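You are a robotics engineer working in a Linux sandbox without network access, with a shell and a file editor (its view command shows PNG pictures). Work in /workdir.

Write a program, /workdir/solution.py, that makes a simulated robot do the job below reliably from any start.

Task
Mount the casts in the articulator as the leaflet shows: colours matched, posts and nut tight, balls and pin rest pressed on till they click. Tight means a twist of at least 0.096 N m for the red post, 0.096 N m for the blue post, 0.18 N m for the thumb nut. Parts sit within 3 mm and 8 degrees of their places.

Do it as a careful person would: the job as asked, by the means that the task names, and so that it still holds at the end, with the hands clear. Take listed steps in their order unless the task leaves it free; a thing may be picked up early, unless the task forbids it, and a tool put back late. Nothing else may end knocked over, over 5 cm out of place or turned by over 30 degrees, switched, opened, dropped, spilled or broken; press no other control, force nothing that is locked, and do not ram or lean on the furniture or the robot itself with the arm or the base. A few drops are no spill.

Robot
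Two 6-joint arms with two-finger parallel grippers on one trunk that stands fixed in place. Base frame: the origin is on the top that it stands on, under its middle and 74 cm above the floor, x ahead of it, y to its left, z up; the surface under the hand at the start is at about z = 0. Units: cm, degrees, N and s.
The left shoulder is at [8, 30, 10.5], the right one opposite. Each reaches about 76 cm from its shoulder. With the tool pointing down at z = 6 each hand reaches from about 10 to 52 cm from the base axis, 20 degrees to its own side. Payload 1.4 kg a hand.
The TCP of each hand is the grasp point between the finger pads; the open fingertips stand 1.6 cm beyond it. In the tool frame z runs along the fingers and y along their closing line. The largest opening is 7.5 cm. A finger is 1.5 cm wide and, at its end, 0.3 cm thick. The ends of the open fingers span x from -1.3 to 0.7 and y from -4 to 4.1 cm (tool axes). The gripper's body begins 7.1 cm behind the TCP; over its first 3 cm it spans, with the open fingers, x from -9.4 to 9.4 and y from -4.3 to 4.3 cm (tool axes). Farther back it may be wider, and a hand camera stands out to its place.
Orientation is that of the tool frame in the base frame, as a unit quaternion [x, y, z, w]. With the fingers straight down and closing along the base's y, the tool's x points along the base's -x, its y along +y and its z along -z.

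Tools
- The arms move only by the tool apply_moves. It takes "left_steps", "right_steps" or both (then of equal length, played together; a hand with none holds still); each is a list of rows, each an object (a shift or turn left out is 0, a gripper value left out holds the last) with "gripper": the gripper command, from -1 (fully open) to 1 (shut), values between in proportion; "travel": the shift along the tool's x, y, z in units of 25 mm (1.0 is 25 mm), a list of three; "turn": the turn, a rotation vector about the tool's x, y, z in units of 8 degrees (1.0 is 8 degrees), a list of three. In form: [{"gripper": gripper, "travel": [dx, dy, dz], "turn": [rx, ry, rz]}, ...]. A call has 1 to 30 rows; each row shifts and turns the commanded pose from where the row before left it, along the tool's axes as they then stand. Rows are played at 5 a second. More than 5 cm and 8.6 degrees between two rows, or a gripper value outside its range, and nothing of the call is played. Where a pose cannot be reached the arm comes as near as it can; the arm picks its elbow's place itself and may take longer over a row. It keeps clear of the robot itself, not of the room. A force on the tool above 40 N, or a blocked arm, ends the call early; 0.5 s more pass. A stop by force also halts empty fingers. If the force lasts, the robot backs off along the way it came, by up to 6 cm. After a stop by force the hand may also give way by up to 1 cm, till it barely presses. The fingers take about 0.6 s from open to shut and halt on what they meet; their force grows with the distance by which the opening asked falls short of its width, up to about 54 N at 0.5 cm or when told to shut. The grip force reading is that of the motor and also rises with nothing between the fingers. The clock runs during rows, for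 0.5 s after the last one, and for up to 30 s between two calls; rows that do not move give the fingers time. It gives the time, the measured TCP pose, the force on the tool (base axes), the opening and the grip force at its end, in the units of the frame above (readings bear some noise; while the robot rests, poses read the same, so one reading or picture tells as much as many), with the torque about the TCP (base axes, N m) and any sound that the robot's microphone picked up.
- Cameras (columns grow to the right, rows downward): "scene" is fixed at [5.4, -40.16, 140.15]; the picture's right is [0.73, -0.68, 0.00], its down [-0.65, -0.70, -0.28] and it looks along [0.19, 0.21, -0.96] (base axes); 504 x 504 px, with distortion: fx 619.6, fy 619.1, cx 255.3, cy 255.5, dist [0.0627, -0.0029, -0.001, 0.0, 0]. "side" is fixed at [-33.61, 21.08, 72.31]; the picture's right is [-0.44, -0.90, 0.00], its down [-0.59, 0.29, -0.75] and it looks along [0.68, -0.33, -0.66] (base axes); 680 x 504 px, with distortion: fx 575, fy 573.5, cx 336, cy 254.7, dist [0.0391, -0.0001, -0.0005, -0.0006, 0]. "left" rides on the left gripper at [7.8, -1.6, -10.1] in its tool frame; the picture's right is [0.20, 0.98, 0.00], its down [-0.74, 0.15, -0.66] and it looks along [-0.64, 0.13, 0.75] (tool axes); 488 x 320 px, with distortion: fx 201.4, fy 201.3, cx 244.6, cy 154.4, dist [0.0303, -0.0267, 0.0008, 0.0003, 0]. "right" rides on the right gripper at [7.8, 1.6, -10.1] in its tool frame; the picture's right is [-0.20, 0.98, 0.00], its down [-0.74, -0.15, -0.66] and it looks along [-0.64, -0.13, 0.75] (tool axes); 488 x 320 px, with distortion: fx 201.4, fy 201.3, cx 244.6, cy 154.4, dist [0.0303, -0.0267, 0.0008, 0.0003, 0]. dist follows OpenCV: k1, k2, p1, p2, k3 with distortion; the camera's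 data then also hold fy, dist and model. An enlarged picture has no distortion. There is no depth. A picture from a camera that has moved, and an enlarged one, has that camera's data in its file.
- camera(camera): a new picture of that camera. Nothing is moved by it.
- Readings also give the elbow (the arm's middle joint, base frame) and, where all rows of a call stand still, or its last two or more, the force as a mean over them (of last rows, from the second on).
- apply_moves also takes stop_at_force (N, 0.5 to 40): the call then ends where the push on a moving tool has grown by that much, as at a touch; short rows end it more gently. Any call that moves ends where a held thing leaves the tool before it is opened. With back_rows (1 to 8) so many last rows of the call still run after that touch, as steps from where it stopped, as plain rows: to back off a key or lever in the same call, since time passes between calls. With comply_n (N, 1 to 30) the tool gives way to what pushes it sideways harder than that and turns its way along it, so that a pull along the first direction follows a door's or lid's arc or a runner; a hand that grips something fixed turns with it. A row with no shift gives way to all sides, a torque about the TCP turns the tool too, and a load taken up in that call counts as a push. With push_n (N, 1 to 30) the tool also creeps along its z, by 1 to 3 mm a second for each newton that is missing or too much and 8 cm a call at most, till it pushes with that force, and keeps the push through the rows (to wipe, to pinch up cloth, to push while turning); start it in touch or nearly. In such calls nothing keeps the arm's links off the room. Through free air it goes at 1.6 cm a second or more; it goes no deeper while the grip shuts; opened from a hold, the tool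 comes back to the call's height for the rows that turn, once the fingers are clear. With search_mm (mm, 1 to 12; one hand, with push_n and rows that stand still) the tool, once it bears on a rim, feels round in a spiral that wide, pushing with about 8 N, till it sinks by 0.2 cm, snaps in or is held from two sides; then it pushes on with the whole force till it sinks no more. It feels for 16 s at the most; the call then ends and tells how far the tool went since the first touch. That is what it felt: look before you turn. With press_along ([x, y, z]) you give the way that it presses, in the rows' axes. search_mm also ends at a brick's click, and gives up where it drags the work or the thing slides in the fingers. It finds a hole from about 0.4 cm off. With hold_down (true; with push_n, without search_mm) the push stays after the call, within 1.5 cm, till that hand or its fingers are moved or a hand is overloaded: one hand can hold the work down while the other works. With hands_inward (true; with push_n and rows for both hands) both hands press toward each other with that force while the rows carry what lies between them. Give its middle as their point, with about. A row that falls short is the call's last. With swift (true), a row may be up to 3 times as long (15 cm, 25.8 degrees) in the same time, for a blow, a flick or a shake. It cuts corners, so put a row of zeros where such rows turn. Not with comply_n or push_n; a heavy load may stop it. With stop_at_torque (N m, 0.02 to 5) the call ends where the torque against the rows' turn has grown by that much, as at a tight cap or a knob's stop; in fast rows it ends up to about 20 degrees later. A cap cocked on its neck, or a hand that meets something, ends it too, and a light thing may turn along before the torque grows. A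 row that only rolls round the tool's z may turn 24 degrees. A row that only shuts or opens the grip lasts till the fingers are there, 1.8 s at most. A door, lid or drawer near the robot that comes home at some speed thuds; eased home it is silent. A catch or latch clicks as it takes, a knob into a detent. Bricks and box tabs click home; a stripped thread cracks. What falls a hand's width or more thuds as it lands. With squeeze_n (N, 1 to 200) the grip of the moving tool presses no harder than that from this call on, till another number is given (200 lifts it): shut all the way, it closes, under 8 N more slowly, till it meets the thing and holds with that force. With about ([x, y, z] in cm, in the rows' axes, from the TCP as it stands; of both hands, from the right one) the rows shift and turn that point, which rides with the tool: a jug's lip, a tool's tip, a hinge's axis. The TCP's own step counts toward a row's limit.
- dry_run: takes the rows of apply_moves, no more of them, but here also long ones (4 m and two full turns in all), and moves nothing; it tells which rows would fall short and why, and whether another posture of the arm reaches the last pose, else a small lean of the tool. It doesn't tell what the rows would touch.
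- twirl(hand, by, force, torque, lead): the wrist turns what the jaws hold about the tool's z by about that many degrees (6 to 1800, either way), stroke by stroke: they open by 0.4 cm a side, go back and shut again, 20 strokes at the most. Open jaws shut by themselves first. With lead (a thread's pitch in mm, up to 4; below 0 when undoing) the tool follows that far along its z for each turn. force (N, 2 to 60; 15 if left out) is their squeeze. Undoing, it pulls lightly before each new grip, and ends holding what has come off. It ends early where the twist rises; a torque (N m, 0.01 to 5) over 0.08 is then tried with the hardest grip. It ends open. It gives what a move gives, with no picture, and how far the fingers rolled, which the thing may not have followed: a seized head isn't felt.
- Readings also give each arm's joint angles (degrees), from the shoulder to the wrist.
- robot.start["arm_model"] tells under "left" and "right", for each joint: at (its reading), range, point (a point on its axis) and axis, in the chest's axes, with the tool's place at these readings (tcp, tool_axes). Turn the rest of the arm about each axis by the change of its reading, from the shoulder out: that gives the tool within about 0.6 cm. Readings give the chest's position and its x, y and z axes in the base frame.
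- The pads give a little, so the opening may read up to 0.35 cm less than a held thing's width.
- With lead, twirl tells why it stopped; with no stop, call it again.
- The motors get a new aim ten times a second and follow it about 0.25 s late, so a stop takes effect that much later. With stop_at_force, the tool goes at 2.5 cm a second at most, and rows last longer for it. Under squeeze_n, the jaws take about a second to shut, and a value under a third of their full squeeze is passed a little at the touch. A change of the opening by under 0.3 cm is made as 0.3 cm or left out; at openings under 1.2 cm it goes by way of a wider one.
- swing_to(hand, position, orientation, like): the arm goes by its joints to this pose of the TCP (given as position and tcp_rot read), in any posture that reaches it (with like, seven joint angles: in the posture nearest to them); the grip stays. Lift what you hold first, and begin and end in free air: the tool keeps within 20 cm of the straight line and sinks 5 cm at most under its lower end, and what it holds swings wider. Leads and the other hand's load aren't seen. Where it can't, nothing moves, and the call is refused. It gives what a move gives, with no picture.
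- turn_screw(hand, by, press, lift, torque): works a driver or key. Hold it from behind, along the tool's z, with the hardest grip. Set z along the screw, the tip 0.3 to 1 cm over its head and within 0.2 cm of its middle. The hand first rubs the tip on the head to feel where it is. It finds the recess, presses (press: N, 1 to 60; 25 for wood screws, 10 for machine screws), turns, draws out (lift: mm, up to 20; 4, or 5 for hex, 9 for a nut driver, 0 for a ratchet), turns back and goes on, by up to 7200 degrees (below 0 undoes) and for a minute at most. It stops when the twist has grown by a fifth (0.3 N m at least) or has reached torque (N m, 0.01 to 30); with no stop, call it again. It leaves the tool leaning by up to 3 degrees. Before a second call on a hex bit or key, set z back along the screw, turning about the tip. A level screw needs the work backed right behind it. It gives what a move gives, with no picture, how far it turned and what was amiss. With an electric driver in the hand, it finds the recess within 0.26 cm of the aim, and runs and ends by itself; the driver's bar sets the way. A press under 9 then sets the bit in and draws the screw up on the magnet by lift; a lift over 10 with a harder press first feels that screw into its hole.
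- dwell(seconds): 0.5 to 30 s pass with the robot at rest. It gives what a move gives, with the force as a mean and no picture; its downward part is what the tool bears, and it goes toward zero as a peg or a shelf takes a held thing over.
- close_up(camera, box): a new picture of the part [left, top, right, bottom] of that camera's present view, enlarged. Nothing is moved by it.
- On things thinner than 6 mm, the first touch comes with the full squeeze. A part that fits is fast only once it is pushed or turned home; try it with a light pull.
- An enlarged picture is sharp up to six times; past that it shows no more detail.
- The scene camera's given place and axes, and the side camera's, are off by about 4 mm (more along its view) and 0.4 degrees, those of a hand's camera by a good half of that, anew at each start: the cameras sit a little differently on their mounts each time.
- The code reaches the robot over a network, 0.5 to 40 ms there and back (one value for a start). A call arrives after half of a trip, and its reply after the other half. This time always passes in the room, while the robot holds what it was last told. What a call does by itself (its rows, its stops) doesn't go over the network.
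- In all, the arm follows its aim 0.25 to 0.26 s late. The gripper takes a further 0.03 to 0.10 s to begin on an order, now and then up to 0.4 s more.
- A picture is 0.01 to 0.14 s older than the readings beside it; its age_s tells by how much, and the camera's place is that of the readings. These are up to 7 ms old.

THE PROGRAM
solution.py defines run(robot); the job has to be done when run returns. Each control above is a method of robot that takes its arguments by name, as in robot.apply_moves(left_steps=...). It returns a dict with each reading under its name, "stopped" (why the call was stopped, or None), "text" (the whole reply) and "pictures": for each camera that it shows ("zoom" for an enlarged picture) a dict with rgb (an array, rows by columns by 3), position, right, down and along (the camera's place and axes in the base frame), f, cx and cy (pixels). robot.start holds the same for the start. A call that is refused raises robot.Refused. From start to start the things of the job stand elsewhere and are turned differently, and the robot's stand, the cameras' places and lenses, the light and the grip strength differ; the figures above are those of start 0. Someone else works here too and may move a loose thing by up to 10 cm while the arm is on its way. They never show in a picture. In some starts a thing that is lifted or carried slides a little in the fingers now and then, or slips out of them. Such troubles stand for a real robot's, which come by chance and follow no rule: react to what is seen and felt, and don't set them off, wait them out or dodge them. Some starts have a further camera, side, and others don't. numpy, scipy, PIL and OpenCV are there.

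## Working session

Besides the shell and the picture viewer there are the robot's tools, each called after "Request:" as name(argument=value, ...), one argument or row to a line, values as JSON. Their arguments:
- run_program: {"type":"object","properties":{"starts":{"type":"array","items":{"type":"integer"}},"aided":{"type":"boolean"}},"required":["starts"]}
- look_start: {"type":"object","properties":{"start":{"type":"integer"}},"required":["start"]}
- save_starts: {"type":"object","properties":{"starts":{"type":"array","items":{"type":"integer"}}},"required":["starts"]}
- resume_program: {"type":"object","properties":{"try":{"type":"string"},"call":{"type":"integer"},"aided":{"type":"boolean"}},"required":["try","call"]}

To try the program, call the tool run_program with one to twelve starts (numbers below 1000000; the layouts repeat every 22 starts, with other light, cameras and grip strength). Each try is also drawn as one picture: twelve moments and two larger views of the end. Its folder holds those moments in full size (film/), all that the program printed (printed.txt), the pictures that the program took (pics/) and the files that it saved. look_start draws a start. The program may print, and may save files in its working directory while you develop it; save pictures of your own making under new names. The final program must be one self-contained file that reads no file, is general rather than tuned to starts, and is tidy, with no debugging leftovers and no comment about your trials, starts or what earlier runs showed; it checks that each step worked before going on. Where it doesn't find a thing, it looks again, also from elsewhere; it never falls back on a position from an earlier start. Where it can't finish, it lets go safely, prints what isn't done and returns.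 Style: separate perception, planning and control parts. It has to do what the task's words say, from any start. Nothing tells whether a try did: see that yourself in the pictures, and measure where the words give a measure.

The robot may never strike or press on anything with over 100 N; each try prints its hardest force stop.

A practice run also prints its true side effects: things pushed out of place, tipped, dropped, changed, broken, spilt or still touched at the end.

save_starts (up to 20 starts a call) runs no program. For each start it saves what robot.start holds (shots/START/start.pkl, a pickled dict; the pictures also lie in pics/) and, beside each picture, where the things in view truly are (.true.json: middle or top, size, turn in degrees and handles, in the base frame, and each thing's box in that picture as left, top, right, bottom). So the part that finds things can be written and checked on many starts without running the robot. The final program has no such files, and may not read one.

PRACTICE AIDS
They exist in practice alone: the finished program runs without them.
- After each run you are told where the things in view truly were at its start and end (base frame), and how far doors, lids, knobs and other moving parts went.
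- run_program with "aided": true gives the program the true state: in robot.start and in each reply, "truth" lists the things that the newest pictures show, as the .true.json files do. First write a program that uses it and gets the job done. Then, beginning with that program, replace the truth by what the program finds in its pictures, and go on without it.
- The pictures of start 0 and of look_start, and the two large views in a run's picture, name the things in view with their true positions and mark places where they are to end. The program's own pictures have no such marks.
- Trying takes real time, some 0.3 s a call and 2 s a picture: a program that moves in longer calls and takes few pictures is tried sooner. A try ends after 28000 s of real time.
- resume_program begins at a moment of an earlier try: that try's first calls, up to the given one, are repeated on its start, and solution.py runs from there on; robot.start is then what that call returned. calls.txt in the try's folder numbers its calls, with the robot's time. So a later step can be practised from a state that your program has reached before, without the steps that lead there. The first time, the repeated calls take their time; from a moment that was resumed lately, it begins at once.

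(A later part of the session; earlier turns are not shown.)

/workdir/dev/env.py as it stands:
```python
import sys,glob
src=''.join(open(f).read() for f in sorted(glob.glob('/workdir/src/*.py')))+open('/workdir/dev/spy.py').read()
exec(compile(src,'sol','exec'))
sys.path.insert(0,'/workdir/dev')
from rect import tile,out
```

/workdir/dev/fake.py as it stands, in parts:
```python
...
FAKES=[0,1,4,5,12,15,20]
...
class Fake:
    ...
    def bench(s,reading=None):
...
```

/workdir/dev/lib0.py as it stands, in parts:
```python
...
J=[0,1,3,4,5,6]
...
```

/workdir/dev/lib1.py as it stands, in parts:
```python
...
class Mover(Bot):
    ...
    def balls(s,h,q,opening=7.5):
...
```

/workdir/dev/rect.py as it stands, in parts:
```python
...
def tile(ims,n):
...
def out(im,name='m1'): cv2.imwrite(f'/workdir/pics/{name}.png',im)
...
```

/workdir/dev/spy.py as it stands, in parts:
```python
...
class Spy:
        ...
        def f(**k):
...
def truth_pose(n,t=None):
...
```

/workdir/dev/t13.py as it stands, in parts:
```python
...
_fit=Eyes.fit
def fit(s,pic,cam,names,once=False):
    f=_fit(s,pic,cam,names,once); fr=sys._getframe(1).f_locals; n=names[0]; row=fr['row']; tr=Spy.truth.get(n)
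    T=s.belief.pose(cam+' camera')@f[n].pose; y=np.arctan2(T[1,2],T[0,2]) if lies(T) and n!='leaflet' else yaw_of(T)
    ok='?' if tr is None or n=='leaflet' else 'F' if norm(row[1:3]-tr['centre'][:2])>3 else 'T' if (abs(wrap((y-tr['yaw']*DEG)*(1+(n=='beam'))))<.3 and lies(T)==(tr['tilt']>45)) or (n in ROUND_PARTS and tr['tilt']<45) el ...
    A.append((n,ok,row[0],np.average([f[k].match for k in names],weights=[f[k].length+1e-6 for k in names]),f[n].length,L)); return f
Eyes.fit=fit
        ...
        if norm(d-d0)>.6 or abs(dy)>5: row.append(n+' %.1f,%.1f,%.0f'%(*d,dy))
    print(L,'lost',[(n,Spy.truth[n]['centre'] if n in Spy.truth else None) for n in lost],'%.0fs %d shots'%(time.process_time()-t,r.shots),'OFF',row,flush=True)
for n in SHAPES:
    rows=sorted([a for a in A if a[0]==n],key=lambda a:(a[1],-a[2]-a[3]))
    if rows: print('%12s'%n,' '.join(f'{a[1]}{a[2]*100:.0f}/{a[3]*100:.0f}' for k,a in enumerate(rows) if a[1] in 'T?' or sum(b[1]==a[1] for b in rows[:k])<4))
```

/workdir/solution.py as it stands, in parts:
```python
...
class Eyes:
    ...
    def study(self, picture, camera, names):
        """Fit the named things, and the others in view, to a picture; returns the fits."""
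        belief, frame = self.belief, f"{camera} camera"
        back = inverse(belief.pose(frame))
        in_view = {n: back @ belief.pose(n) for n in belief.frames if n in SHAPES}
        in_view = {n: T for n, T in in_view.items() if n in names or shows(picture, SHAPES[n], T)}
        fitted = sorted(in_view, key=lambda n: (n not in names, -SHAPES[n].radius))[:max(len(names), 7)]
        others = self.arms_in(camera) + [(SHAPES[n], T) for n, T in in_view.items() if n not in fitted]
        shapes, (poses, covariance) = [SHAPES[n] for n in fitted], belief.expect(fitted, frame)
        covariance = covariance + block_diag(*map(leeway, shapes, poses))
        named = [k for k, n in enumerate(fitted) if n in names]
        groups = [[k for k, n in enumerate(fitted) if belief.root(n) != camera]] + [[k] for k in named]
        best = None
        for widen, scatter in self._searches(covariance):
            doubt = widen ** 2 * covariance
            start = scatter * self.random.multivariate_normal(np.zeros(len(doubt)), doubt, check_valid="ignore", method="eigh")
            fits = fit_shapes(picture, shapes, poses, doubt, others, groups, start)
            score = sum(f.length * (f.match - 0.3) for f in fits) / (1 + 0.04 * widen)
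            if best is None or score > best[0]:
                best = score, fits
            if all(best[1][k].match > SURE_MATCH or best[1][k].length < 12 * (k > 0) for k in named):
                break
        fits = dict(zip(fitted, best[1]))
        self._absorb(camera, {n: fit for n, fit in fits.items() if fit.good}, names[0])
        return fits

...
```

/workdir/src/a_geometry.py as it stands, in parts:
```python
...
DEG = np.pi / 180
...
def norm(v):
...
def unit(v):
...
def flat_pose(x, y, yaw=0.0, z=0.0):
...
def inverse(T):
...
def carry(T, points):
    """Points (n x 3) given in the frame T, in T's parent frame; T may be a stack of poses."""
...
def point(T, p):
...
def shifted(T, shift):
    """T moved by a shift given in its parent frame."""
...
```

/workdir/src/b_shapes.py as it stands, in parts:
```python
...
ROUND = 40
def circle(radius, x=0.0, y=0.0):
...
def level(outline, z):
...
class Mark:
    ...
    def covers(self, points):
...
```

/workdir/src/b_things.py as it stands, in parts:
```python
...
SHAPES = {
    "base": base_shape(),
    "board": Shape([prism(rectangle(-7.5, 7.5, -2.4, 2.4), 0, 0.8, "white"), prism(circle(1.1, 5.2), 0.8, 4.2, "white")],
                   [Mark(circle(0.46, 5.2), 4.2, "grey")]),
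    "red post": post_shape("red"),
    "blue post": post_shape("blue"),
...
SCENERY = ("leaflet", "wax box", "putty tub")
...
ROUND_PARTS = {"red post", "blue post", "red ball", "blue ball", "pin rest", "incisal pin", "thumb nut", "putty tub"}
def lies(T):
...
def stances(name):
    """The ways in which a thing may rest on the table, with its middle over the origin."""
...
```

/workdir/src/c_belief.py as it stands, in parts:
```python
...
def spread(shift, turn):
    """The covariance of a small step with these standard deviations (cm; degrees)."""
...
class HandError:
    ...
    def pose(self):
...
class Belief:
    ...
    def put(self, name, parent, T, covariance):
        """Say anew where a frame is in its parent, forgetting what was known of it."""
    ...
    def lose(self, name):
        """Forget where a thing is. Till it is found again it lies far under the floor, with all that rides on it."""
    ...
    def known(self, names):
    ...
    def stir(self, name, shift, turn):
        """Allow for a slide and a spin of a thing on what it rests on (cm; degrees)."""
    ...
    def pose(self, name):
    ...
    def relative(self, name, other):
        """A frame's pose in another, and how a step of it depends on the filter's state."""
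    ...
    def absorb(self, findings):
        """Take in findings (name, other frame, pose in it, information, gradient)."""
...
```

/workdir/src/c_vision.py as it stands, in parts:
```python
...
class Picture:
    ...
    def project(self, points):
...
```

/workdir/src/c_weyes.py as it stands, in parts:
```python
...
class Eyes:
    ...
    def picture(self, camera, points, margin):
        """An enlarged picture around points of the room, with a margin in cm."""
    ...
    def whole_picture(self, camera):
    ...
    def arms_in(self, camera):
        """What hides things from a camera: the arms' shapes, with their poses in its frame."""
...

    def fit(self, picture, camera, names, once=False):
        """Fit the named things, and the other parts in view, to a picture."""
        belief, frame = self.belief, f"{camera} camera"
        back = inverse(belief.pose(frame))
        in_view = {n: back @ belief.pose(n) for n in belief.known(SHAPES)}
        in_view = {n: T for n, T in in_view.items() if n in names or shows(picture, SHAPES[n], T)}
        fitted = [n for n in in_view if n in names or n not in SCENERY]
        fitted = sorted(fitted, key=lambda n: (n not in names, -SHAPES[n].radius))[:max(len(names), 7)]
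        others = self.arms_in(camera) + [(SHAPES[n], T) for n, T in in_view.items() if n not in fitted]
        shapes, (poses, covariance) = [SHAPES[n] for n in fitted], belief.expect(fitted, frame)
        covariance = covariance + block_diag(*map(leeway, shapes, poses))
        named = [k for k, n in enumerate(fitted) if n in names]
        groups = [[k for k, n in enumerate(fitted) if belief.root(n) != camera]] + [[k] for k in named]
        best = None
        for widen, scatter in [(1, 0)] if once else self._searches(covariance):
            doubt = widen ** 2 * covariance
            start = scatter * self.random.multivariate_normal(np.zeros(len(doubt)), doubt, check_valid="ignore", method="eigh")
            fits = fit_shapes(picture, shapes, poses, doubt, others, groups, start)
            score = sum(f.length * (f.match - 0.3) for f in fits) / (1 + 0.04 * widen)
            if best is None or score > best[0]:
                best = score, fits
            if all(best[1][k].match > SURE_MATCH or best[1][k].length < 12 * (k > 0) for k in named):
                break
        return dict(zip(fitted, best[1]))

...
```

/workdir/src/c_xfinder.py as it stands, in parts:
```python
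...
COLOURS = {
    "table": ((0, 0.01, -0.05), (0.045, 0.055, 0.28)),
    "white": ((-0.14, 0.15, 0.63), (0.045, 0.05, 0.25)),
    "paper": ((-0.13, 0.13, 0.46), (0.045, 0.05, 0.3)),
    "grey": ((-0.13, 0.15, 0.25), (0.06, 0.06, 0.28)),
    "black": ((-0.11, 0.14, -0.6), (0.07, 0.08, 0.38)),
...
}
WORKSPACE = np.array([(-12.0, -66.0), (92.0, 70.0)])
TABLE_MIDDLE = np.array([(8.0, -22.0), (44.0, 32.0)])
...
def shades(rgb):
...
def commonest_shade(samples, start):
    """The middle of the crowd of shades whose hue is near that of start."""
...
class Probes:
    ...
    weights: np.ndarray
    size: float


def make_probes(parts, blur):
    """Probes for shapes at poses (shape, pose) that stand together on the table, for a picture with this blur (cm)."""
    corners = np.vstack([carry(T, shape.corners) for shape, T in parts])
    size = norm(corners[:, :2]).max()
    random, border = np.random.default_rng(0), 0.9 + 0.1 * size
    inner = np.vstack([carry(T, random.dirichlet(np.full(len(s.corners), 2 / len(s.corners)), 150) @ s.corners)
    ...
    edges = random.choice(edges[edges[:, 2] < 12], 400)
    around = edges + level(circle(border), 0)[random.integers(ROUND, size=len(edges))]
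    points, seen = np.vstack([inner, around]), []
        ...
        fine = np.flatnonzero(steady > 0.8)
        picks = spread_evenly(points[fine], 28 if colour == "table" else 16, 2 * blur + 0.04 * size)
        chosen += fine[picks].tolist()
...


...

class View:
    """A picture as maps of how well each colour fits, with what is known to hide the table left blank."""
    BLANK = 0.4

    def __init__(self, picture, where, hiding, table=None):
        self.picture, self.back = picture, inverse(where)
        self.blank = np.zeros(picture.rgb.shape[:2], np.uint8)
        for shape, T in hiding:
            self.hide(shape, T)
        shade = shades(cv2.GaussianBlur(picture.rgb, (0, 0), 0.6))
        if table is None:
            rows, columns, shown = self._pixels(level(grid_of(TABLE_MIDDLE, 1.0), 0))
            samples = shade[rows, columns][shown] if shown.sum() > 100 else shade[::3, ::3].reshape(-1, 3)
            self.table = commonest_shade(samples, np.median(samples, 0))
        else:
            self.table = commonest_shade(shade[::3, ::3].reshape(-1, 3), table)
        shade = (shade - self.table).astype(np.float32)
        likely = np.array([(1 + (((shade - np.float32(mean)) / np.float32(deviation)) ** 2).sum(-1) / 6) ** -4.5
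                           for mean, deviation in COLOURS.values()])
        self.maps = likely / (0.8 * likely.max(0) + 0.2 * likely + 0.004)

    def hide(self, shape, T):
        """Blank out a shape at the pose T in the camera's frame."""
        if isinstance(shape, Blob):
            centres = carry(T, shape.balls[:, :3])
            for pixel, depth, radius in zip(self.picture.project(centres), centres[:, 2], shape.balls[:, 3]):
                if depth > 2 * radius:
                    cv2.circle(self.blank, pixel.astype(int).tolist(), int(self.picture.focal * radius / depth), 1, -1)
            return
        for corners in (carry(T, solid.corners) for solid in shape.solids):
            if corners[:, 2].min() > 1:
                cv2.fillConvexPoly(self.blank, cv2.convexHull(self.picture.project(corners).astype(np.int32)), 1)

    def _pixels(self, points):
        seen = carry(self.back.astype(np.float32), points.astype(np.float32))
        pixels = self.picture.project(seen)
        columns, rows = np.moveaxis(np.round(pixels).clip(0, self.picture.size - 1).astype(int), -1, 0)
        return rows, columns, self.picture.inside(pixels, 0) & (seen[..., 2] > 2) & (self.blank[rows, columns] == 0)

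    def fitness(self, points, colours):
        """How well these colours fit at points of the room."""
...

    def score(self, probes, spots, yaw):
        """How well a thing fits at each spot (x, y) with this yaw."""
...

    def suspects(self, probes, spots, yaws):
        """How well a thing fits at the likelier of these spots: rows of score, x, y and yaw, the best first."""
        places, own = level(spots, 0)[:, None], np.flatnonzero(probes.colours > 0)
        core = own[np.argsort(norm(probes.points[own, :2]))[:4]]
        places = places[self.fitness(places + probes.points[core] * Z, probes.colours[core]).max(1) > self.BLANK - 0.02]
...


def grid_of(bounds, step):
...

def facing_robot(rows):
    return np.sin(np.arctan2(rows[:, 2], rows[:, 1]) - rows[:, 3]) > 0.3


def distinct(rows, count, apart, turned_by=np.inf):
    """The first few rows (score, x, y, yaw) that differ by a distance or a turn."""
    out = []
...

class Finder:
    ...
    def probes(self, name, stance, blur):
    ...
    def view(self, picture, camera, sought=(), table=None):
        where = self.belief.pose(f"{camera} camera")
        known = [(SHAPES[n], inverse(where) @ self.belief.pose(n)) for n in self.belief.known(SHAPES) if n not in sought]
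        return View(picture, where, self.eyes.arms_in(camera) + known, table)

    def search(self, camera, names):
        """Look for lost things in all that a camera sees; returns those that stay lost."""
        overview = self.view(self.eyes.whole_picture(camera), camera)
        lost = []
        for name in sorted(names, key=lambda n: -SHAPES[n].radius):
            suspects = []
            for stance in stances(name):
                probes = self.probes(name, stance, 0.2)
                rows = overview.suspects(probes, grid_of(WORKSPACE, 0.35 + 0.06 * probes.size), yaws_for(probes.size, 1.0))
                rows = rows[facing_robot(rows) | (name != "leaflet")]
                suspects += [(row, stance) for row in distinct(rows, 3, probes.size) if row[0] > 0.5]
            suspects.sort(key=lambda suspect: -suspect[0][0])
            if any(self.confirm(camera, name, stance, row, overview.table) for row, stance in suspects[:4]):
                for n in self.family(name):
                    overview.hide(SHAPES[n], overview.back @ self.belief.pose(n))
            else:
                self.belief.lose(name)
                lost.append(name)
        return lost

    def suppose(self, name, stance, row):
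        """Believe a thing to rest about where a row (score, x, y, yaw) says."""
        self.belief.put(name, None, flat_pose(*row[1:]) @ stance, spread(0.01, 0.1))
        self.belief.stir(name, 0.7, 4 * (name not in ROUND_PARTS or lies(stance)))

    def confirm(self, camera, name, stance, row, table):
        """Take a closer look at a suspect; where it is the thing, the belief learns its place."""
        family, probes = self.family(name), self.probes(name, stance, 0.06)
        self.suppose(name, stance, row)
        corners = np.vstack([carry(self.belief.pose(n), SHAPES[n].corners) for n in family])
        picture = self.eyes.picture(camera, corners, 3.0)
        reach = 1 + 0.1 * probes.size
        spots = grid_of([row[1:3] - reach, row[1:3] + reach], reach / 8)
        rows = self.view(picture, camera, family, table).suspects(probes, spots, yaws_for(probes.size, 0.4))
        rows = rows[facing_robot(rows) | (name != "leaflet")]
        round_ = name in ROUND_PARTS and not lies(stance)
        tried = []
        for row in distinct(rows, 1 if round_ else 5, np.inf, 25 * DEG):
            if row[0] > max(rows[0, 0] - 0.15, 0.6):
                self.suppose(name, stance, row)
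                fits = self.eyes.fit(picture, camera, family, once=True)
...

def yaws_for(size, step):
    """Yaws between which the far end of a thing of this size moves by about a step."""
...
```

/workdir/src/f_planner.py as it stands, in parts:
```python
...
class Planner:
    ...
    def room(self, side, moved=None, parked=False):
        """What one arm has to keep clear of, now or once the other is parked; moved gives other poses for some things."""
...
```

```bash
cd /workdir/dev && cat > t16.py <<'E'
from fake import *
name=sys.argv[1]; names=list(COLOURS); ims=[]
for L in [int(a) for a in sys.argv[2:]] or FAKES:
    r=Fake(L); J=r.bench(); ov=J.finder.view(J.eyes.whole_picture('scene'),'scene'); J.finder.search('scene',['base']); d=J.belief.pose('base')[:3,3]-truth_pose('base')[:3,3]
    T=shifted(truth_pose(name),d*(1,1,0)); T[2,3]=.9*lies(T); c=point(T,SHAPES[name].centre)*(1,1,0); pic=J.eyes.picture('scene',carry(T,SHAPES[name].corners),3)
    for v,blur in((ov,.2),(J.finder.view(pic,'scene',[name],ov.table),.06)):
        p=J.finder.probes(name,shifted(T,-c),blur); g=c[:2]+grid_of([(-1,-1),(1,1)],.1); s=v.score(p,g,0); P=np.r_[g[s.argmax()],0]+p.points
        rr,cc,ok=v._pixels(P); f=v.fitness(P,p.colours); sh=shades(cv2.GaussianBlur(v.picture.rgb,(0,0),.6))[rr,cc]-v.table
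        print(L,'%.2f'%s.max(),*[f'{names[k]}({(p.colours==k).sum()}) {f[p.colours==k].mean():.2f} {np.median(sh[p.colours==k],0) if k else ""}' for k in np.unique(p.colours)])
    im=pic.rgb[:,:,::-1].astype(np.uint8).copy()
    for a,b,k in zip(cc,rr,p.colours): cv2.circle(im,(int(a),int(b)),2,(255,255*int(k>0),255*int(names[k]=='white')),-1)
    ims.append(im[130:380,130:380])
out(tile(ims,7))
E
python3 t16.py "orange plate"; cp ../pics/m1.png ../pics/m2.png;  python3 t16.py "blue ball" 0 12 15 20;  python3 -c "
import cv2,numpy as np
from rect import tile
cv2.imwrite('../pics/m1.png',tile([cv2.imread('../pics/m2.png'),cv2.imread('../pics/m1.png')],1))"
```

```text
0 0.76 table(28) 0.94  grey(4) 0.00 [ 0.25 -0.13  0.01] orange(16) 0.99 [ 0.4  -0.42 -0.03]
0 0.94 table(28) 0.99  white(2) 0.99 [-0.12  0.13  0.69] grey(16) 0.82 [-0.11  0.14  0.18] orange(16) 0.99 [ 0.41 -0.49  0.08]
1 0.78 table(28) 0.98  grey(4) 0.02 [ 0.16 -0.04  0.28] orange(16) 0.99 [ 0.39 -0.39  0.15]
1 0.94 table(28) 0.99  white(2) 0.87 [-0.1   0.12  0.73] grey(16) 0.84 [-0.13  0.16  0.33] orange(16) 0.99 [ 0.42 -0.48  0.11]
4 0.82 table(28) 0.95  grey(3) 0.15 [0.03 0.07 0.38] orange(16) 0.99 [ 0.39 -0.36  0.  ]
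4 0.94 table(28) 0.99  white(3) 0.92 [-0.12  0.12  0.72] grey(16) 0.86 [-0.12  0.14  0.25] orange(16) 0.97 [ 0.38 -0.35  0.15]
5 0.79 table(28) 0.99  grey(4) 0.00 [ 0.22 -0.08  0.18] orange(16) 0.99 [ 0.43 -0.55  0.05]
5 0.98 table(28) 0.99  white(2) 0.99 [-0.13  0.15  0.79] grey(16) 0.93 [-0.11  0.15  0.25] orange(16) 0.99 [ 0.44 -0.57  0.06]
12 0.76 table(28) 0.90  grey(4) 0.05 [ 0.14 -0.03  0.39] orange(16) 0.99 [ 0.41 -0.52  0.07]
12 0.94 table(28) 0.99  white(3) 1.00 [-0.13  0.15  0.68] grey(16) 0.79 [-0.15  0.17  0.29] orange(16) 0.99 [ 0.4  -0.62  0.05]
15 0.68 table(28) 0.75  grey(4) 0.00 [ 0.29 -0.18  0.1 ] orange(16) 0.98 [ 0.38 -0.37  0.02]
15 0.71 table(28) 0.71  white(2) 0.01 [-0.11  0.14 -0.33] grey(16) 0.81 [-0.11  0.16  0.18] orange(16) 0.92 [ 0.39 -0.47  0.09]
20 0.77 table(28) 0.95  grey(4) 0.00 [ 0.34 -0.3   0.17] orange(16) 0.99 [ 0.37 -0.4   0.15]
20 0.96 table(28) 0.97  white(2) 0.99 [-0.12  0.14  0.71] grey(16) 0.90 [-0.08  0.13  0.15] orange(16) 0.99 [ 0.4  -0.52  0.11]
0 0.80 table(28) 0.78  grey(9) 0.63 [-0.14  0.18  0.27] blue(16) 0.95 [-0.54  0.62 -0.08]
0 0.86 table(28) 0.89  grey(16) 0.73 [-0.14  0.16  0.22] blue(16) 0.94 [-0.61  0.68 -0.29]
12 0.88 table(28) 0.92  grey(8) 0.68 [-0.14  0.16  0.3 ] blue(16) 0.99 [-0.44  0.57  0.01]
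12 0.87 table(28) 0.95  grey(16) 0.65 [-0.15  0.19  0.33] blue(16) 0.99 [-0.66  0.66 -0.05]
15 0.86 table(28) 0.89  grey(8) 0.66 [-0.15  0.2   0.4 ] blue(16) 0.97 [-0.55  0.61  0.18]
15 0.90 table(28) 0.95  grey(16) 0.83 [-0.13  0.16  0.07] blue(16) 0.90 [-0.59  0.59 -0.11]
20 0.83 table(28) 0.67  grey(8) 0.89 [-0.14  0.19  0.14] blue(16) 0.99 [-0.35  0.54 -0.22]
20 0.92 table(28) 0.90  grey(16) 0.88 [-0.14  0.18  0.31] blue(16) 0.99 [-0.62  0.69 -0.07]
```

View /workdir/pics/m1.png

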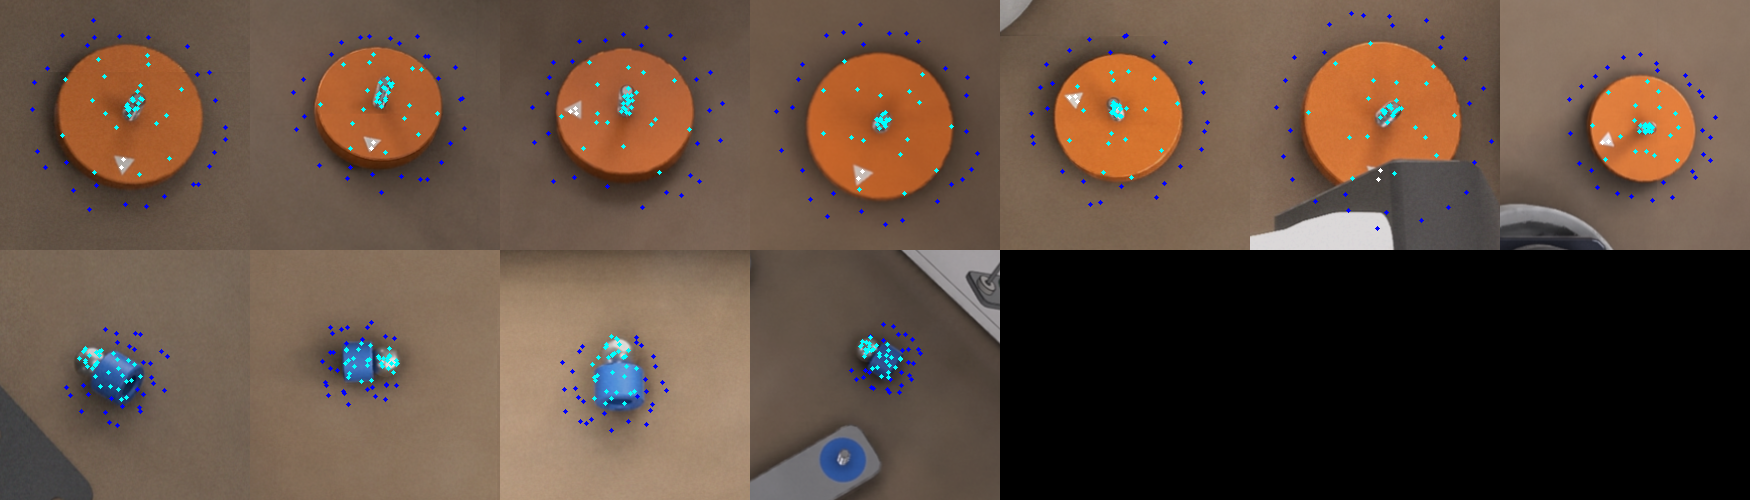

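```bash
cd /workdir && python3 - <<'E'
s=open('src/c_xfinder.py').read()
s=s.replace("""        places, own = level(spots, 0)[:, None], np.flatnonzero(probes.colours > 0)
""","""        places, own = level(spots, 0)[:, None], np.flatnonzero(probes.colours == probes.main_colour)
""")
s=s.replace("""    size: float


def make""","""    size: float

    @property
    def main_colour(self):
        return 1 + np.bincount(self.colours, norm(self.points[:, :2]) + 0.5, len(COLOURS))[1:].argmax()


def make""")
s=s.replace("""zip(self.picture.project(centres), centres[:, 2], shape.balls[:, 3]):""","""zip(self.picture.project(centres), centres[:, 2], 1.2 * shape.balls[:, 3]):""")
s=s.replace('''    def suspects(self''','''    def by_colour(self, probes, row):
        """For each colour of a thing that stands as a row (score, x, y, yaw) says: how much of it shows, and how well that fits."""
        rows, columns, shown = self._pixels(carry(flat_pose(*row[1:]), probes.points))
        fitness = self.maps[probes.colours, rows, columns] * shown
        return np.array([(shown[own].mean(), fitness[own].sum() / (shown[own].sum() + 1e-6))
                         for own in (probes.colours == k for k in np.unique(probes.colours) if k)])

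    def suspects(self''')
a=s.index('    def search(self'); b=s.index('def yaws_for')
s=s[:a]+'''    def search(self, camera, names):
        """Look for lost things in all that a camera sees; returns those that stay lost."""
        overview = self.view(self.eyes.whole_picture(camera), camera)
        for name in sorted(names, key=lambda n: -SHAPES[n].radius):
            suspects = []
            for stance in stances(name):
                probes = self.probes(name, stance, 0.3)
                rows = overview.suspects(probes, grid_of(WORKSPACE, 0.35 + 0.06 * probes.size), yaws_for(probes.size, 1.0))
                suspects += [(row, stance) for row in distinct(plausible(name, rows), 3, probes.size) if row[0] > 0.6]
            suspects.sort(key=lambda suspect: -suspect[0][0])
            if any(self.confirm(camera, name, stance, row, overview.table) for row, stance in suspects[:4]):
                for n in self.family(name):
                    overview.hide(SHAPES[n], overview.back @ self.belief.pose(n))
            else:
                self.belief.lose(name)
        return [name for name in names if not self.belief.known([name])]

    def suppose(self, camera, name, stance, row):
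        """Believe a thing to rest where a row (score, x, y, yaw) from a camera's picture says."""
        size, frame = SHAPES[name].radius, f"{camera} camera"
        self.belief.put(name, None, flat_pose(*row[1:]) @ stance, spread(0.01, 0.1))
        self.belief.stir(name, 10, np.clip(16 / size, 4, 12) * (name not in ROUND_PARTS or lies(stance)))
        T = self.belief.relative(name, frame)[0]
        sight = unit(inverse(T)[:3, 3])
        across = (np.eye(3) - np.outer(sight, sight)) / (0.15 + 0.05 * size) ** 2
        self.belief.absorb([(name, frame, T, block_diag(across, np.zeros((3, 3))), np.zeros(6))])

    def confirm(self, camera, name, stance, row, table):
        """Take a closer look at a suspect; where it is the thing, the belief learns its place."""
        family, probes = self.family(name), self.probes(name, stance, 0.06)
        self.suppose(camera, name, stance, row)
        picture = self.eyes.picture(camera, np.vstack([carry(self.belief.pose(n), SHAPES[n].corners) for n in family]), 3.0)
        view, reach = self.view(picture, camera, family, table), 1 + 0.1 * probes.size
        rows = view.suspects(probes, grid_of([row[1:3] - reach, row[1:3] + reach], reach / 10), yaws_for(probes.size, 0.2))
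        rows, tried = plausible(name, rows), []
        for row in distinct(rows, 1 if name in ROUND_PARTS and not lies(stance) else 5, np.inf, 25 * DEG):
            shown, fitness = view.by_colour(probes, row).T
            if row[0] > max(rows[0, 0] - 0.1, 0.7) and (name in SCENERY or shown.min() > 0.4 and fitness.min() > 0.4):
                self.suppose(camera, name, stance, row)
                fits = self.eyes.fit(picture, camera, family, once=True)
                match = np.average([fits[n].match for n in family], weights=[fits[n].length + 1e-6 for n in family])
                tried.append((match + row[0], row, fits))
        merit, row, fits = max(tried, key=lambda t: t[0], default=(0, None, None))
        if merit > 1.2:
            self.suppose(camera, name, stance, row)
            self.eyes.absorb(camera, fits, name)
        return merit > 1.2

    def gone(self, names):
        """Those of the things that the scene camera should see in their places, but doesn't."""
        view = self.view(self.eyes.whole_picture("scene"), "scene", [n for name in names for n in self.family(name)])
        missing = []
        for name in names:
            T = self.belief.pose(name)
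            middle = point(T, SHAPES[name].centre) * (1, 1, 0)
            probes = self.probes(name, shifted(T, -middle), 0.3)
            spots = middle[:2] + grid_of([(-0.6, -0.6), (0.7, 0.7)], 0.3)
            shown, fitness = view.by_colour(probes, np.r_[0, spots[view.score(probes, spots, 0).argmax()], 0]).T
            if shown.mean() > 0.5 and fitness.max() < 0.6:
                missing.append(name)
        return missing


def plausible(name, rows):
    """The rows (score, x, y, yaw) that may be true: the leaflet faces the robot."""
    return rows[np.sin(np.arctan2(rows[:, 2], rows[:, 1]) - rows[:, 3]) > 0.3] if name == "leaflet" else rows


'''+s[b:]
a=s.index('def facing_robot'); b=s.index('def distinct')
s=s[:a]+s[b:]
open('src/c_xfinder.py','w').write(s)
E
cd dev; sed -i "s/f\[n\].length,L)); return f/fr['fitness'].min(),L)); return f/; s/{a\[3\]\*100:.0f}'/{a[3]*100:.0f}\/{a[4]*100:.0f}'/" t13.py; sed -i "s/,'OFF',row,flush=True)/,'OFF',row,'gone',J.finder.gone([n for n in J.belief.known(SHAPES) if n not in IN_BOARD]),flush=True)/" t13.py; timeout 550 python3 t13.py
```

```text
0 lost [('board', [np.float64(11.2), np.float64(2.6), 2.1]), ('pin rest', [-3.0, -16.5, 0.6]), ('wax box', [26.2, 43.1, 2.0])] 14s 19 shots OFF [] gone []
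1 lost [('board', [17.4, 16.5, 2.1]), ('blue ball', [22.1, 42.6, 0.9]), ('leaflet', [58.4, -11.0, 13.3]), ('wax box', None)] 15s 22 shots OFF ['upper cast -28.4,40.6,164'] gone []
4 lost [('board', [np.float64(46.9), np.float64(41.1), 2.1]), ('lower cast', [5.8, 11.2, 1.9]), ('wax bite', [3.0, -10.0, 0.5]), ('upper arm', [61.5, 22.7, 0.8]), ('wax box', None)] 14s 25 shots OFF [] gone []
5 lost [('board', [37.1, 28.6, 2.1]), ('putty tub', None)] 14s 17 shots OFF [] gone []
12 lost [('board', [22.8, 32.2, 2.1])] 17s 17 shots OFF [] gone []
15 lost [('board', [np.float64(45.8), np.float64(41.8), 2.1]), ('orange plate', [4.8, 8.4, 1.5])] 14s 19 shots OFF [] gone []
20 lost [('board', [43.1, 34.9, 2.1])] 15s 17 shots OFF ['blue ball -0.7,0.0,5', 'wax bite -1.0,-1.0,-22'] gone []
        base T99/60/99 T99/57/99 T99/54/99 T99/53/99 T98/54/94 T98/54/96 T86/57/83
        beam T99/91/98 T97/91/86 T97/79/89 T97/79/86 T83/86/72 T83/86/77 T98/70/90 T97/70/95 T95/70/88 T97/67/95 T97/67/93 T93/70/78 T99/64/98 T95/64/89
    red ball T94/70/82 T90/71/77 T93/65/86 T89/68/68 T87/69/70 T81/72/66 T91/58/73 T83/30/78 T80/29/66 y73/32/66 y81/20/60 y84/13/76 y83/13/73
   blue ball T90/63/74 T83/69/72 T91/59/88 T88/57/73 T85/59/65 T84/59/68 y78/34/73 y81/27/72 y79/29/46 y81/19/67
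 green plate T99/85/99 T98/78/98 T99/75/99 T98/76/98 T99/68/99 T99/66/99 T90/70/99
    pin rest F78/18/88 T91/97/75 T85/99/73 T90/92/82 T88/94/80 T86/92/69 T83/96/74
  lower cast T99/91/99 T99/88/99 T99/88/99 T98/89/99 T99/75/99 T87/77/87 y98/46/97 y97/43/93 y98/37/98 y99/36/99
    wax bite T95/80/99 T99/72/99 T99/65/99 T95/66/99 T97/58/99 y94/35/99 y90/38/87 y95/30/99 y97/29/93
  upper cast F93/29/100 F90/19/91 F87/14/89 F88/11/88 T99/93/99 T99/80/99 T99/73/99 T98/73/96 T97/72/99 T99/58/99 T87/67/84 T93/59/99 T99/50/99 T99/28/99 y99/38/99 y99/37/98 y99/32/99 y98/32/96
orange plate T94/90/89 T95/84/89 T93/85/83 T91/84/70 T84/83/50 T80/70/50
   upper arm T95/87/95 T92/86/87 T91/82/89 T94/79/89 T96/77/92 T87/72/60
   thumb nut T98/86/99 T99/77/99 T99/77/99 T99/75/99 T99/74/99 T96/72/99 T88/63/93
     leaflet ?89/96/76 ?91/94/88 ?99/79/99 ?97/79/98 ?90/52/80 ?93/35/88 ?93/20/85 ?83/16/90 ?71/16/41 ?73/8/50
     wax box ?89/83/91 ?88/82/93 ?83/85/71 ?77/82/62 T78/24/63
   putty tub ?99/61/99 ?99/59/99 ?99/52/99 ?80/61/99 T98/58/98 T90/48/98
```

```bash
cd /workdir && python3 - <<'E'
s=open('src/c_xfinder.py').read()
s=s.replace("""(name in SCENERY or shown.min() > 0.4 and fitness.min() > 0.4):""","""("plate" not in name or (shown * fitness).min() > 0.35):""")
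s=s.replace("family, once=True)","family)")
s=s.replace("""                tried.append((match + row[0], row, fits))
        merit, row, fits = max(tried, key=lambda t: t[0], default=(0, None, None))
        if merit > 1.2:
            self.suppose(camera, name, stance, row)
            self.eyes.absorb(camera, fits, name)
        return merit > 1.2
""","""                tried += [(match + row[0], row, fits)] * (fits[name].good and match > 0.45)
                if match > 0.7:
                    break
        if tried:
            _, row, fits = max(tried, key=lambda t: t[0])
            self.suppose(camera, name, stance, row)
            self.eyes.absorb(camera, fits, name)
        return bool(tried)
""")
open('src/c_xfinder.py','w').write(s)
s=open('src/c_weyes.py').read()
s=s.replace("names, once=False):","names):").replace("in [(1, 0)] if once else self._searches","in self._searches")
open('src/c_weyes.py','w').write(s)
E
cd dev; sed -i "s/,once=False//; s/,names,once)/,names)/" t13.py t15.py; sed -i "s/(n,Spy.truth\[n\]\['centre'\] if/(n,np.round(Spy.truth[n]['centre'][:2]).tolist() if/" t13.py; timeout 550 python3 t13.py
```

```text
Traceback (most recent call last):
  File "/workdir/dev/t13.py", line 13, in <module>
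    lost=J.finder.search('scene',names); row=[]
  File "sol", line 1167, in search
  File "sol", line 1167, in <genexpr>
  File "sol", line 1198, in confirm
TypeError: can't multiply sequence by non-int of type 'numpy.bool'
```

```bash
cd /workdir && python3 - <<'E'
s=open('src/c_xfinder.py').read()
s=s.replace("""                tried += [(match + row[0], row, fits)] * (fits[name].good and match > 0.45)
""","""                if fits[name].good and match > 0.45:
                    tried.append((match + row[0], row, fits))
""")
open('src/c_xfinder.py','w').write(s)
E
cd dev; timeout 550 python3 t13.py
```

```text
0 lost [('board', [11.0, 3.0]), ('pin rest', [-3.0, -16.0])] 19s 19 shots OFF [] gone []
1 lost [('board', [17.0, 16.0]), ('upper cast', [44.0, -28.0]), ('leaflet', [58.0, -11.0]), ('wax box', None)] 21s 21 shots OFF [] gone []
4 lost [('board', [47.0, 41.0]), ('beam', [52.0, 31.0]), ('lower cast', [6.0, 11.0]), ('wax bite', [3.0, -10.0]), ('upper arm', [62.0, 23.0]), ('wax box', None)] 17s 24 shots OFF [] gone []
5 lost [('board', [37.0, 29.0]), ('putty tub', None)] 17s 17 shots OFF [] gone []
12 lost [('board', [23.0, 32.0])] 19s 17 shots OFF [] gone []
15 lost [('board', [46.0, 42.0]), ('red ball', [24.0, -8.0]), ('blue ball', [63.0, 42.0]), ('green plate', [18.0, 22.0]), ('pin rest', [64.0, 18.0]), ('lower cast', [26.0, 33.0]), ('wax bite', [16.0, 8.0]), ('upper cast', [27.0, 2.0]), ('orange plate', [5.0, 8.0])] 24s 35 shots OFF ['thumb nut -0.3,-0.5,0', 'putty tub 0.2,-0.4,0'] gone []
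20 lost [('board', [43.0, 35.0]), ('wax bite', [2.0, -17.0])] 19s 19 shots OFF [] gone []
        base T99/57/99 T95/60/83 T99/54/99 T99/53/99 T98/54/94 T98/54/96 T89/55/87
        beam T99/91/98 T97/79/89 T97/70/95 T97/67/85 T93/70/77 T96/67/85 T99/64/98 T95/64/89 T79/69/67 T78/68/57
    red ball T94/70/83 T93/66/86 T88/71/75 T87/70/70 T90/67/73 T93/59/80 T83/67/59 T80/39/73 y78/18/61
   blue ball T83/68/74 T90/59/81 T70/76/0 T84/59/70 T86/58/65 T86/56/70 T84/53/80 T78/36/46 T71/31/43 y73/40/69 y83/24/70 y79/27/72 y82/23/74
 green plate T99/85/99 T98/78/94 T98/76/97 T99/75/99 T100/66/99 T99/65/99
    pin rest F77/18/88 T85/99/73 T91/92/82 T88/94/81 T86/95/76 T86/92/69
  lower cast T99/91/99 T99/88/99 T99/88/99 T98/88/99 T99/75/99 y99/37/99 y74/44/56 y73/38/69 y76/25/68
    wax bite T95/80/99 T99/73/99 T99/66/99 T97/64/98 y94/36/99 y96/30/93 y94/31/93 y81/43/99
  upper cast F93/28/100 F82/28/87 F87/19/87 F90/15/91 T99/80/99 T99/73/99 T97/72/99 T99/58/99 T99/58/99 T87/68/84 T99/51/99 y99/38/99 y99/32/99 y98/31/98 y89/35/85
orange plate T92/90/88 T95/84/81 T94/84/83 T84/85/56 T84/80/50 T80/70/50
   upper arm T96/87/95 T92/86/87 T91/82/89 T94/79/92 T94/77/87 T87/72/60
   thumb nut T98/86/99 T99/81/99 T99/78/99 T99/77/99 T97/77/98 T99/74/99 T75/54/63
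     leaflet ?89/96/76 ?91/94/88 ?93/92/88 ?99/79/99 ?97/79/98 ?90/74/80 ?93/21/85 ?83/20/90 ?71/27/41 ?73/9/50
     wax box ?89/83/91 ?88/82/93 ?83/85/82 ?77/82/62 T78/85/63
   putty tub ?99/61/99 ?99/59/99 ?99/52/99 ?80/61/99 T99/61/99 T84/53/91
```

```bash
cd /workdir && python3 - <<'E'
s=open('src/c_xfinder.py').read()
s=s.replace('''
    @property
    def main_colour(self):
        return 1 + np.bincount(self.colours, norm(self.points[:, :2]) + 0.5, len(COLOURS))[1:].argmax()
''','''
    def core(self):
        """The indices of the innermost probes of each of the thing's own colours."""
        order = np.argsort(norm(self.points[:, :2]))
        return np.concatenate([order[self.colours[order] == k][:2] for k in np.unique(self.colours) if k])
''')
s=s.replace("""        places, own = level(spots, 0)[:, None], np.flatnonzero(probes.colours == probes.main_colour)
        core = own[np.argsort(norm(probes.points[own, :2]))[:4]]
""","""        places, core = level(spots, 0)[:, None], probes.core()
""")
s=s.replace("""@ stance, spread(0.01, 0.1))
        self.belief.stir(name, 10""","""@ stance, spread(0.5, 2) if name in SCENERY else spread(0.01, 0.1))
        self.belief.stir(name, 10""")
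s=s.replace("""                for n in self.family(name):
                    overview.hide""","""                overview.back = inverse(self.belief.pose(f"{camera} camera"))
                for n in self.family(name):
                    overview.hide""")
open('src/c_xfinder.py','w').write(s)
E
cd dev; sed -i "s/,'OFF',row,/,'cam',step_of(inverse(J.eyes.lenses['scene'].read_pose)@J.belief.pose('scene camera'))\/U6,'OFF',row,/" t13.py;  timeout 550 python3 t13.py | grep -v "^ .*T"; python3 t15.py leaflet 1 | cut -c1-150
```

```text
0 lost [('pin rest', [-3.0, -16.0])] 22s 19 shots cam [-0.03  0.08 -0.1   0.14 -0.17  0.13] OFF [] gone []
1 lost [('leaflet', [58.0, -11.0]), ('wax box', None)] 22s 21 shots cam [ 0.03  0.06  0.53 -0.19  0.07 -0.03] OFF [] gone []
4 lost [('lower cast', [6.0, 11.0]), ('wax bite', [3.0, -10.0]), ('wax box', None)] 24s 25 shots cam [ 0.1  -0.06 -0.12  0.38 -0.1   0.15] OFF [] gone []
5 lost [('putty tub', None)] 21s 16 shots cam [-0.01  0.05  0.09  0.51 -0.21  0.2 ] OFF [] gone []
12 lost [] 24s 17 shots cam [ 0.02 -0.03 -0.25  0.03  0.12 -0.09] OFF [] gone []
15 lost [('orange plate', [5.0, 8.0])] 24s 19 shots cam [-0.01  0.06  0.35 -0.25 -0.45  0.26] OFF [] gone []
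20 lost [('wax bite', [2.0, -17.0])] 28s 19 shots cam [ 0.05  0.08  0.35  0.18 -0.2   0.09] OFF ['blue ball -0.9,0.5,5'] gone []
orange plate T92/89/85 T97/83/96 T95/84/86 T98/80/93 T94/83/82 T91/69/81
     leaflet ?85/96/72 ?97/79/96 ?92/78/85 ?95/66/94 ?90/54/80 ?74/59/65 ?93/27/85 ?82/10/72 ?71/17/41 ?73/6/50
1 [58.4, -11.0, 13.3] -90.0
   rows [[0.91, 55.72, -11.82, 256.0], [0.74, 35.4, 0.03, 200.0], [0.65, 11.7, 33.89, 40.0]]
   rows [[0.93, 54.75, -11.18, 256.0], [0.83, 57.02, -12.47, 284.0], [0.77, 53.13, -9.56, 228.0], [0.66, 58.64, -14.41, 328.0], [0.63, 57.34, -15.06, 
     fit [ 54.75 -11.18] yaw -104 [('leaflet', 0.27, 190)]
   rows [[0.73, 36.05, 0.03, 200.0], [0.71, 33.79, -0.3, 260.0], [0.63, 37.02, -2.24, 328.0], [0.63, 32.49, -2.56, 232.0], [0.62, 33.79, -2.24, 296.0]
     fit [36.05  0.03] yaw -160 [('leaflet', 0.06, 98)]
     fit [33.79 -0.3 ] yaw -100 [('leaflet', 0.17, 163)]
   rows [[0.68, 10.73, 34.54, 44.0], [0.55, 11.05, 32.59, 296.0], [0.54, 13.65, 32.92, 16.0], [0.47, 13.0, 35.83, 324.0], [0.47, 12.35, 30.65, 268.0]]
['leaflet']
```

```bash
cd /workdir && python3 - <<'E'
s=open('src/c_xfinder.py').read()
a=s.index('class View:'); b=s.index('    def score(self')
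s=s[:a]+'''class View:
    """A picture as maps of how well each colour fits, with what is known to hide the table left blank."""
    BLANK = 0.4

    def __init__(self, picture, where, arms, table=None):
        self.picture, self.back = picture, inverse(where)
        self.blank = np.any([self._covered(shape, T) for shape, T in arms], 0)
        shade = shades(cv2.GaussianBlur(picture.rgb, (0, 0), 0.6))
        if table is None:
            rows, columns, inside = self._pixels(level(grid_of(TABLE_MIDDLE, 1.0), 0))
            shown = inside & ~self.blank[rows, columns]
            samples = shade[rows, columns][shown] if shown.sum() > 100 else shade[::3, ::3].reshape(-1, 3)
            self.table = commonest_shade(samples, np.median(samples, 0))
        else:
            self.table = commonest_shade(shade[::3, ::3].reshape(-1, 3), table)
        shade = (shade - self.table).astype(np.float32)
        likely = np.array([(1 + (((shade - np.float32(mean)) / np.float32(deviation)) ** 2).sum(-1) / 6) ** -4.5
                           for mean, deviation in COLOURS.values()])
        self.maps = likely / (0.8 * likely.max(0) + 0.2 * likely + 0.004)
        for colour, fits in zip(COLOURS, self.maps):
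            fits[self.blank] = np.maximum(fits[self.blank] * (colour not in ROBOT_COLOURS), self.BLANK)

    def _covered(self, shape, T):
        """The pixels that a shape at the pose T in the camera's frame covers."""
        mask = np.zeros(self.picture.rgb.shape[:2], np.uint8)
        if isinstance(shape, Blob):
            centres = carry(T, shape.balls[:, :3])
            for pixel, depth, radius in zip(self.picture.project(centres), centres[:, 2], 1.2 * shape.balls[:, 3]):
                if depth > 2 * radius:
                    cv2.circle(mask, pixel.astype(int).tolist(), int(self.picture.focal * radius / depth), 1, -1)
        else:
            for corners in (carry(T, solid.corners) for solid in shape.solids):
                if corners[:, 2].min() > 1:
                    cv2.fillConvexPoly(mask, cv2.convexHull(self.picture.project(corners).astype(np.int32)), 1)
        return mask > 0

    def hide(self, shape, T):
        """Blank out a thing that is known to be at the pose T in the room."""
        covered = self._covered(shape, self.back @ T)
        self.blank |= covered
        self.maps[:, covered] = self.BLANK

    def _pixels(self, points):
        seen = carry(self.back.astype(np.float32), points.astype(np.float32))
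        pixels = self.picture.project(seen)
        columns, rows = np.moveaxis(np.round(pixels).clip(0, self.picture.size - 1).astype(int), -1, 0)
        return rows, columns, self.picture.inside(pixels, 0) & (seen[..., 2] > 2)

    def fitness(self, points, colours):
        """How well these colours fit at points of the room."""
        rows, columns, inside = self._pixels(points)
        return np.where(inside, self.maps[colours, rows, columns], self.BLANK)

'''+s[b:]
a=s.index('    def by_colour'); b=s.index('    def suspects')
s=s[:a]+'''    def by_colour(self, probes, row):
        """How well each of a thing's own colours fits where a row (score, x, y, yaw) puts it."""
        fitness = self.fitness(carry(flat_pose(*row[1:]), probes.points), probes.colours)
        return np.array([fitness[probes.colours == k].mean() for k in np.unique(probes.colours) if k])

    def shows(self, points):
        rows, columns, inside = self._pixels(points)
        return inside & ~self.blank[rows, columns]

'''+s[b:]
s=s.replace("""            rows, columns, inside = self._pixels(level(grid_of(TABLE_MIDDLE, 1.0), 0))
            shown = inside & ~self.blank[rows, columns]
            samples = shade[rows, columns][shown] if shown.sum() > 100 else shade[::3, ::3].reshape(-1, 3)
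""","""            spots = level(grid_of(TABLE_MIDDLE, 1.0), 0)
            spots = spots[self.shows(spots)]
            samples = shade[self._pixels(spots)[:2]] if len(spots) > 100 else shade[::3, ::3].reshape(-1, 3)
""")
s=s.replace("""        where = self.belief.pose(f"{camera} camera")
        known = [(SHAPES[n], inverse(where) @ self.belief.pose(n)) for n in self.belief.known(SHAPES) if n not in sought]
        return View(picture, where, self.eyes.arms_in(camera) + known, table)
""","""        view = View(picture, self.belief.pose(f"{camera} camera"), self.eyes.arms_in(camera), table)
        for name in self.belief.known(SHAPES):
            if name not in sought:
                view.hide(SHAPES[name], self.belief.pose(name))
        return view
""")
s=s.replace("overview.hide(SHAPES[n], overview.back @ self.belief.pose(n))","overview.hide(SHAPES[n], self.belief.pose(n))")
s=s.replace("""            shown, fitness = view.by_colour(probes, row).T
            if row[0] > max(rows[0, 0] - 0.1, 0.7) and ("plate" not in name or (shown * fitness).min() > 0.35):""","""            fitness = view.by_colour(probes, row)
            if row[0] > max(rows[0, 0] - 0.1, 0.7) and ("plate" not in name or fitness.min() > 0.45):""")
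s=s.replace("""            shown, fitness = view.by_colour(probes, np.r_[0, spots[view.score(probes, spots, 0).argmax()], 0]).T
            if shown.mean() > 0.5 and fitness.max() < 0.6:""","""            fitness = view.by_colour(probes, np.r_[0, spots[view.score(probes, spots, 0).argmax()], 0])
            if view.shows(middle + probes.points).mean() > 0.8 and fitness.max() < 0.55:""")
s=s.replace('''WORKSPACE =''','''ROBOT_COLOURS = ("white", "paper", "grey", "black", "slate")
WORKSPACE =''')
s=s.replace("""    around = edges + level(circle(border), 0)[random.integers(ROUND, size=len(edges))]""","""    around = edges + level(circle(border), 0)[random.integers(ROUND, size=len(edges))] * random.uniform(0.5, 1, (len(edges), 1))""")
s=s.replace("""28 if colour == "table" else 16, 2 * blur + 0.04 * size)""","""size + (26 if colour == "table" else 14), 2 * blur + 0.04 * size)""")
s=s.replace("np.clip(16 / size, 4, 12)","np.clip(16 / size, 5, 12)")
open('src/c_xfinder.py','w').write(s)
E
cd dev; timeout 550 python3 t13.py | cut -c1-170
```

```text
0 lost [('pin rest', [-3.0, -16.0])] 40s 20 shots cam [ 0.04  0.03 -0.08  0.18 -0.17  0.13] OFF [] gone []
1 lost [('wax box', None)] 43s 19 shots cam [-0.    0.05  0.56 -0.17  0.06 -0.03] OFF [] gone []
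4 lost [] 38s 17 shots cam [-0.03 -0.06 -0.11  0.4  -0.25  0.16] OFF [] gone []
5 lost [] 28s 17 shots cam [ 0.01 -0.01  0.05  0.46 -0.36  0.13] OFF [] gone []
12 lost [] 43s 17 shots cam [-0.06 -0.02 -0.33 -0.02  0.12 -0.05] OFF [] gone []
15 lost [('orange plate', [5.0, 8.0])] 29s 19 shots cam [ 0.01 -0.01  0.42 -0.21 -0.49  0.1 ] OFF [] gone []
20 lost [('blue ball', [48.0, 6.0])] 33s 20 shots cam [ 0.03  0.02  0.72  0.44 -0.34  0.04] OFF [] gone []
        base T99/60/99 T99/58/99 T99/54/99 T99/53/99 T98/54/93 T96/54/88 T91/56/83
       board T86/84/75 T86/84/74 T89/80/76 T88/79/76 T90/77/81 T87/80/79 T93/73/75
        beam T98/91/95 T97/80/88 T82/86/64 T97/70/94 T96/70/87 T95/68/90 T95/68/76 T93/69/73 T93/69/78 T96/65/90 T95/65/90
    red ball T92/69/75 T88/69/72 T89/67/73 T85/70/66 T89/66/76 T86/65/73 T92/58/76 T81/68/58 T83/64/54 T84/27/50 T83/27/58 y82/35/70 y80/33/69
   blue ball T80/74/40 T87/64/64 T80/70/72 T85/61/62 T85/58/61 T76/66/45 T81/38/69 T80/31/52 T71/28/37 y77/29/43 y76/29/45 y77/22/56 y71/25/65
 green plate T99/84/99 T99/78/98 T98/77/97 T99/75/99 T99/72/99 T99/66/99 T99/64/99
    pin rest T98/99/95 T97/98/93 T98/95/95 T97/94/94 T99/91/99 T95/93/92
  lower cast T99/91/99 T99/89/99 T99/89/99 T99/86/99 T96/88/99 T90/92/98 T96/79/94 y91/52/93 y97/28/94
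    wax bite T93/84/96 T94/81/95 T99/68/99 T96/68/92 T99/65/99 T98/65/98 T91/59/91 T93/35/94 T92/35/92 y91/41/88 y91/39/88 y95/34/94 y91/37/86
  upper cast T99/92/99 T98/74/99 T99/72/99 T98/72/99 T99/62/99 T85/69/83 T72/81/72 y98/32/96 y97/32/94 y86/36/87 y97/23/93
orange plate T92/90/86 T96/85/91 T98/82/93 T94/84/86 T93/83/86 T94/69/84
   upper arm T97/87/95 T93/85/91 T93/82/90 T94/79/88 T95/77/88 T83/85/66 T95/72/95
   thumb nut T97/86/99 T94/87/96 T98/82/96 T93/85/95 T97/80/98 T99/77/99 T97/76/98
     leaflet ?86/94/80 ?83/96/64 ?90/89/82 ?95/79/91 ?92/78/89 ?89/67/87 ?88/65/79 ?78/15/69
     wax box ?92/84/91 ?91/84/93 ?84/85/72 ?80/81/75 ?72/83/68 T81/85/65
   putty tub ?98/62/98 ?99/58/99 ?99/53/99 ?80/63/80 ?74/68/74 T98/61/98 T88/56/88
```

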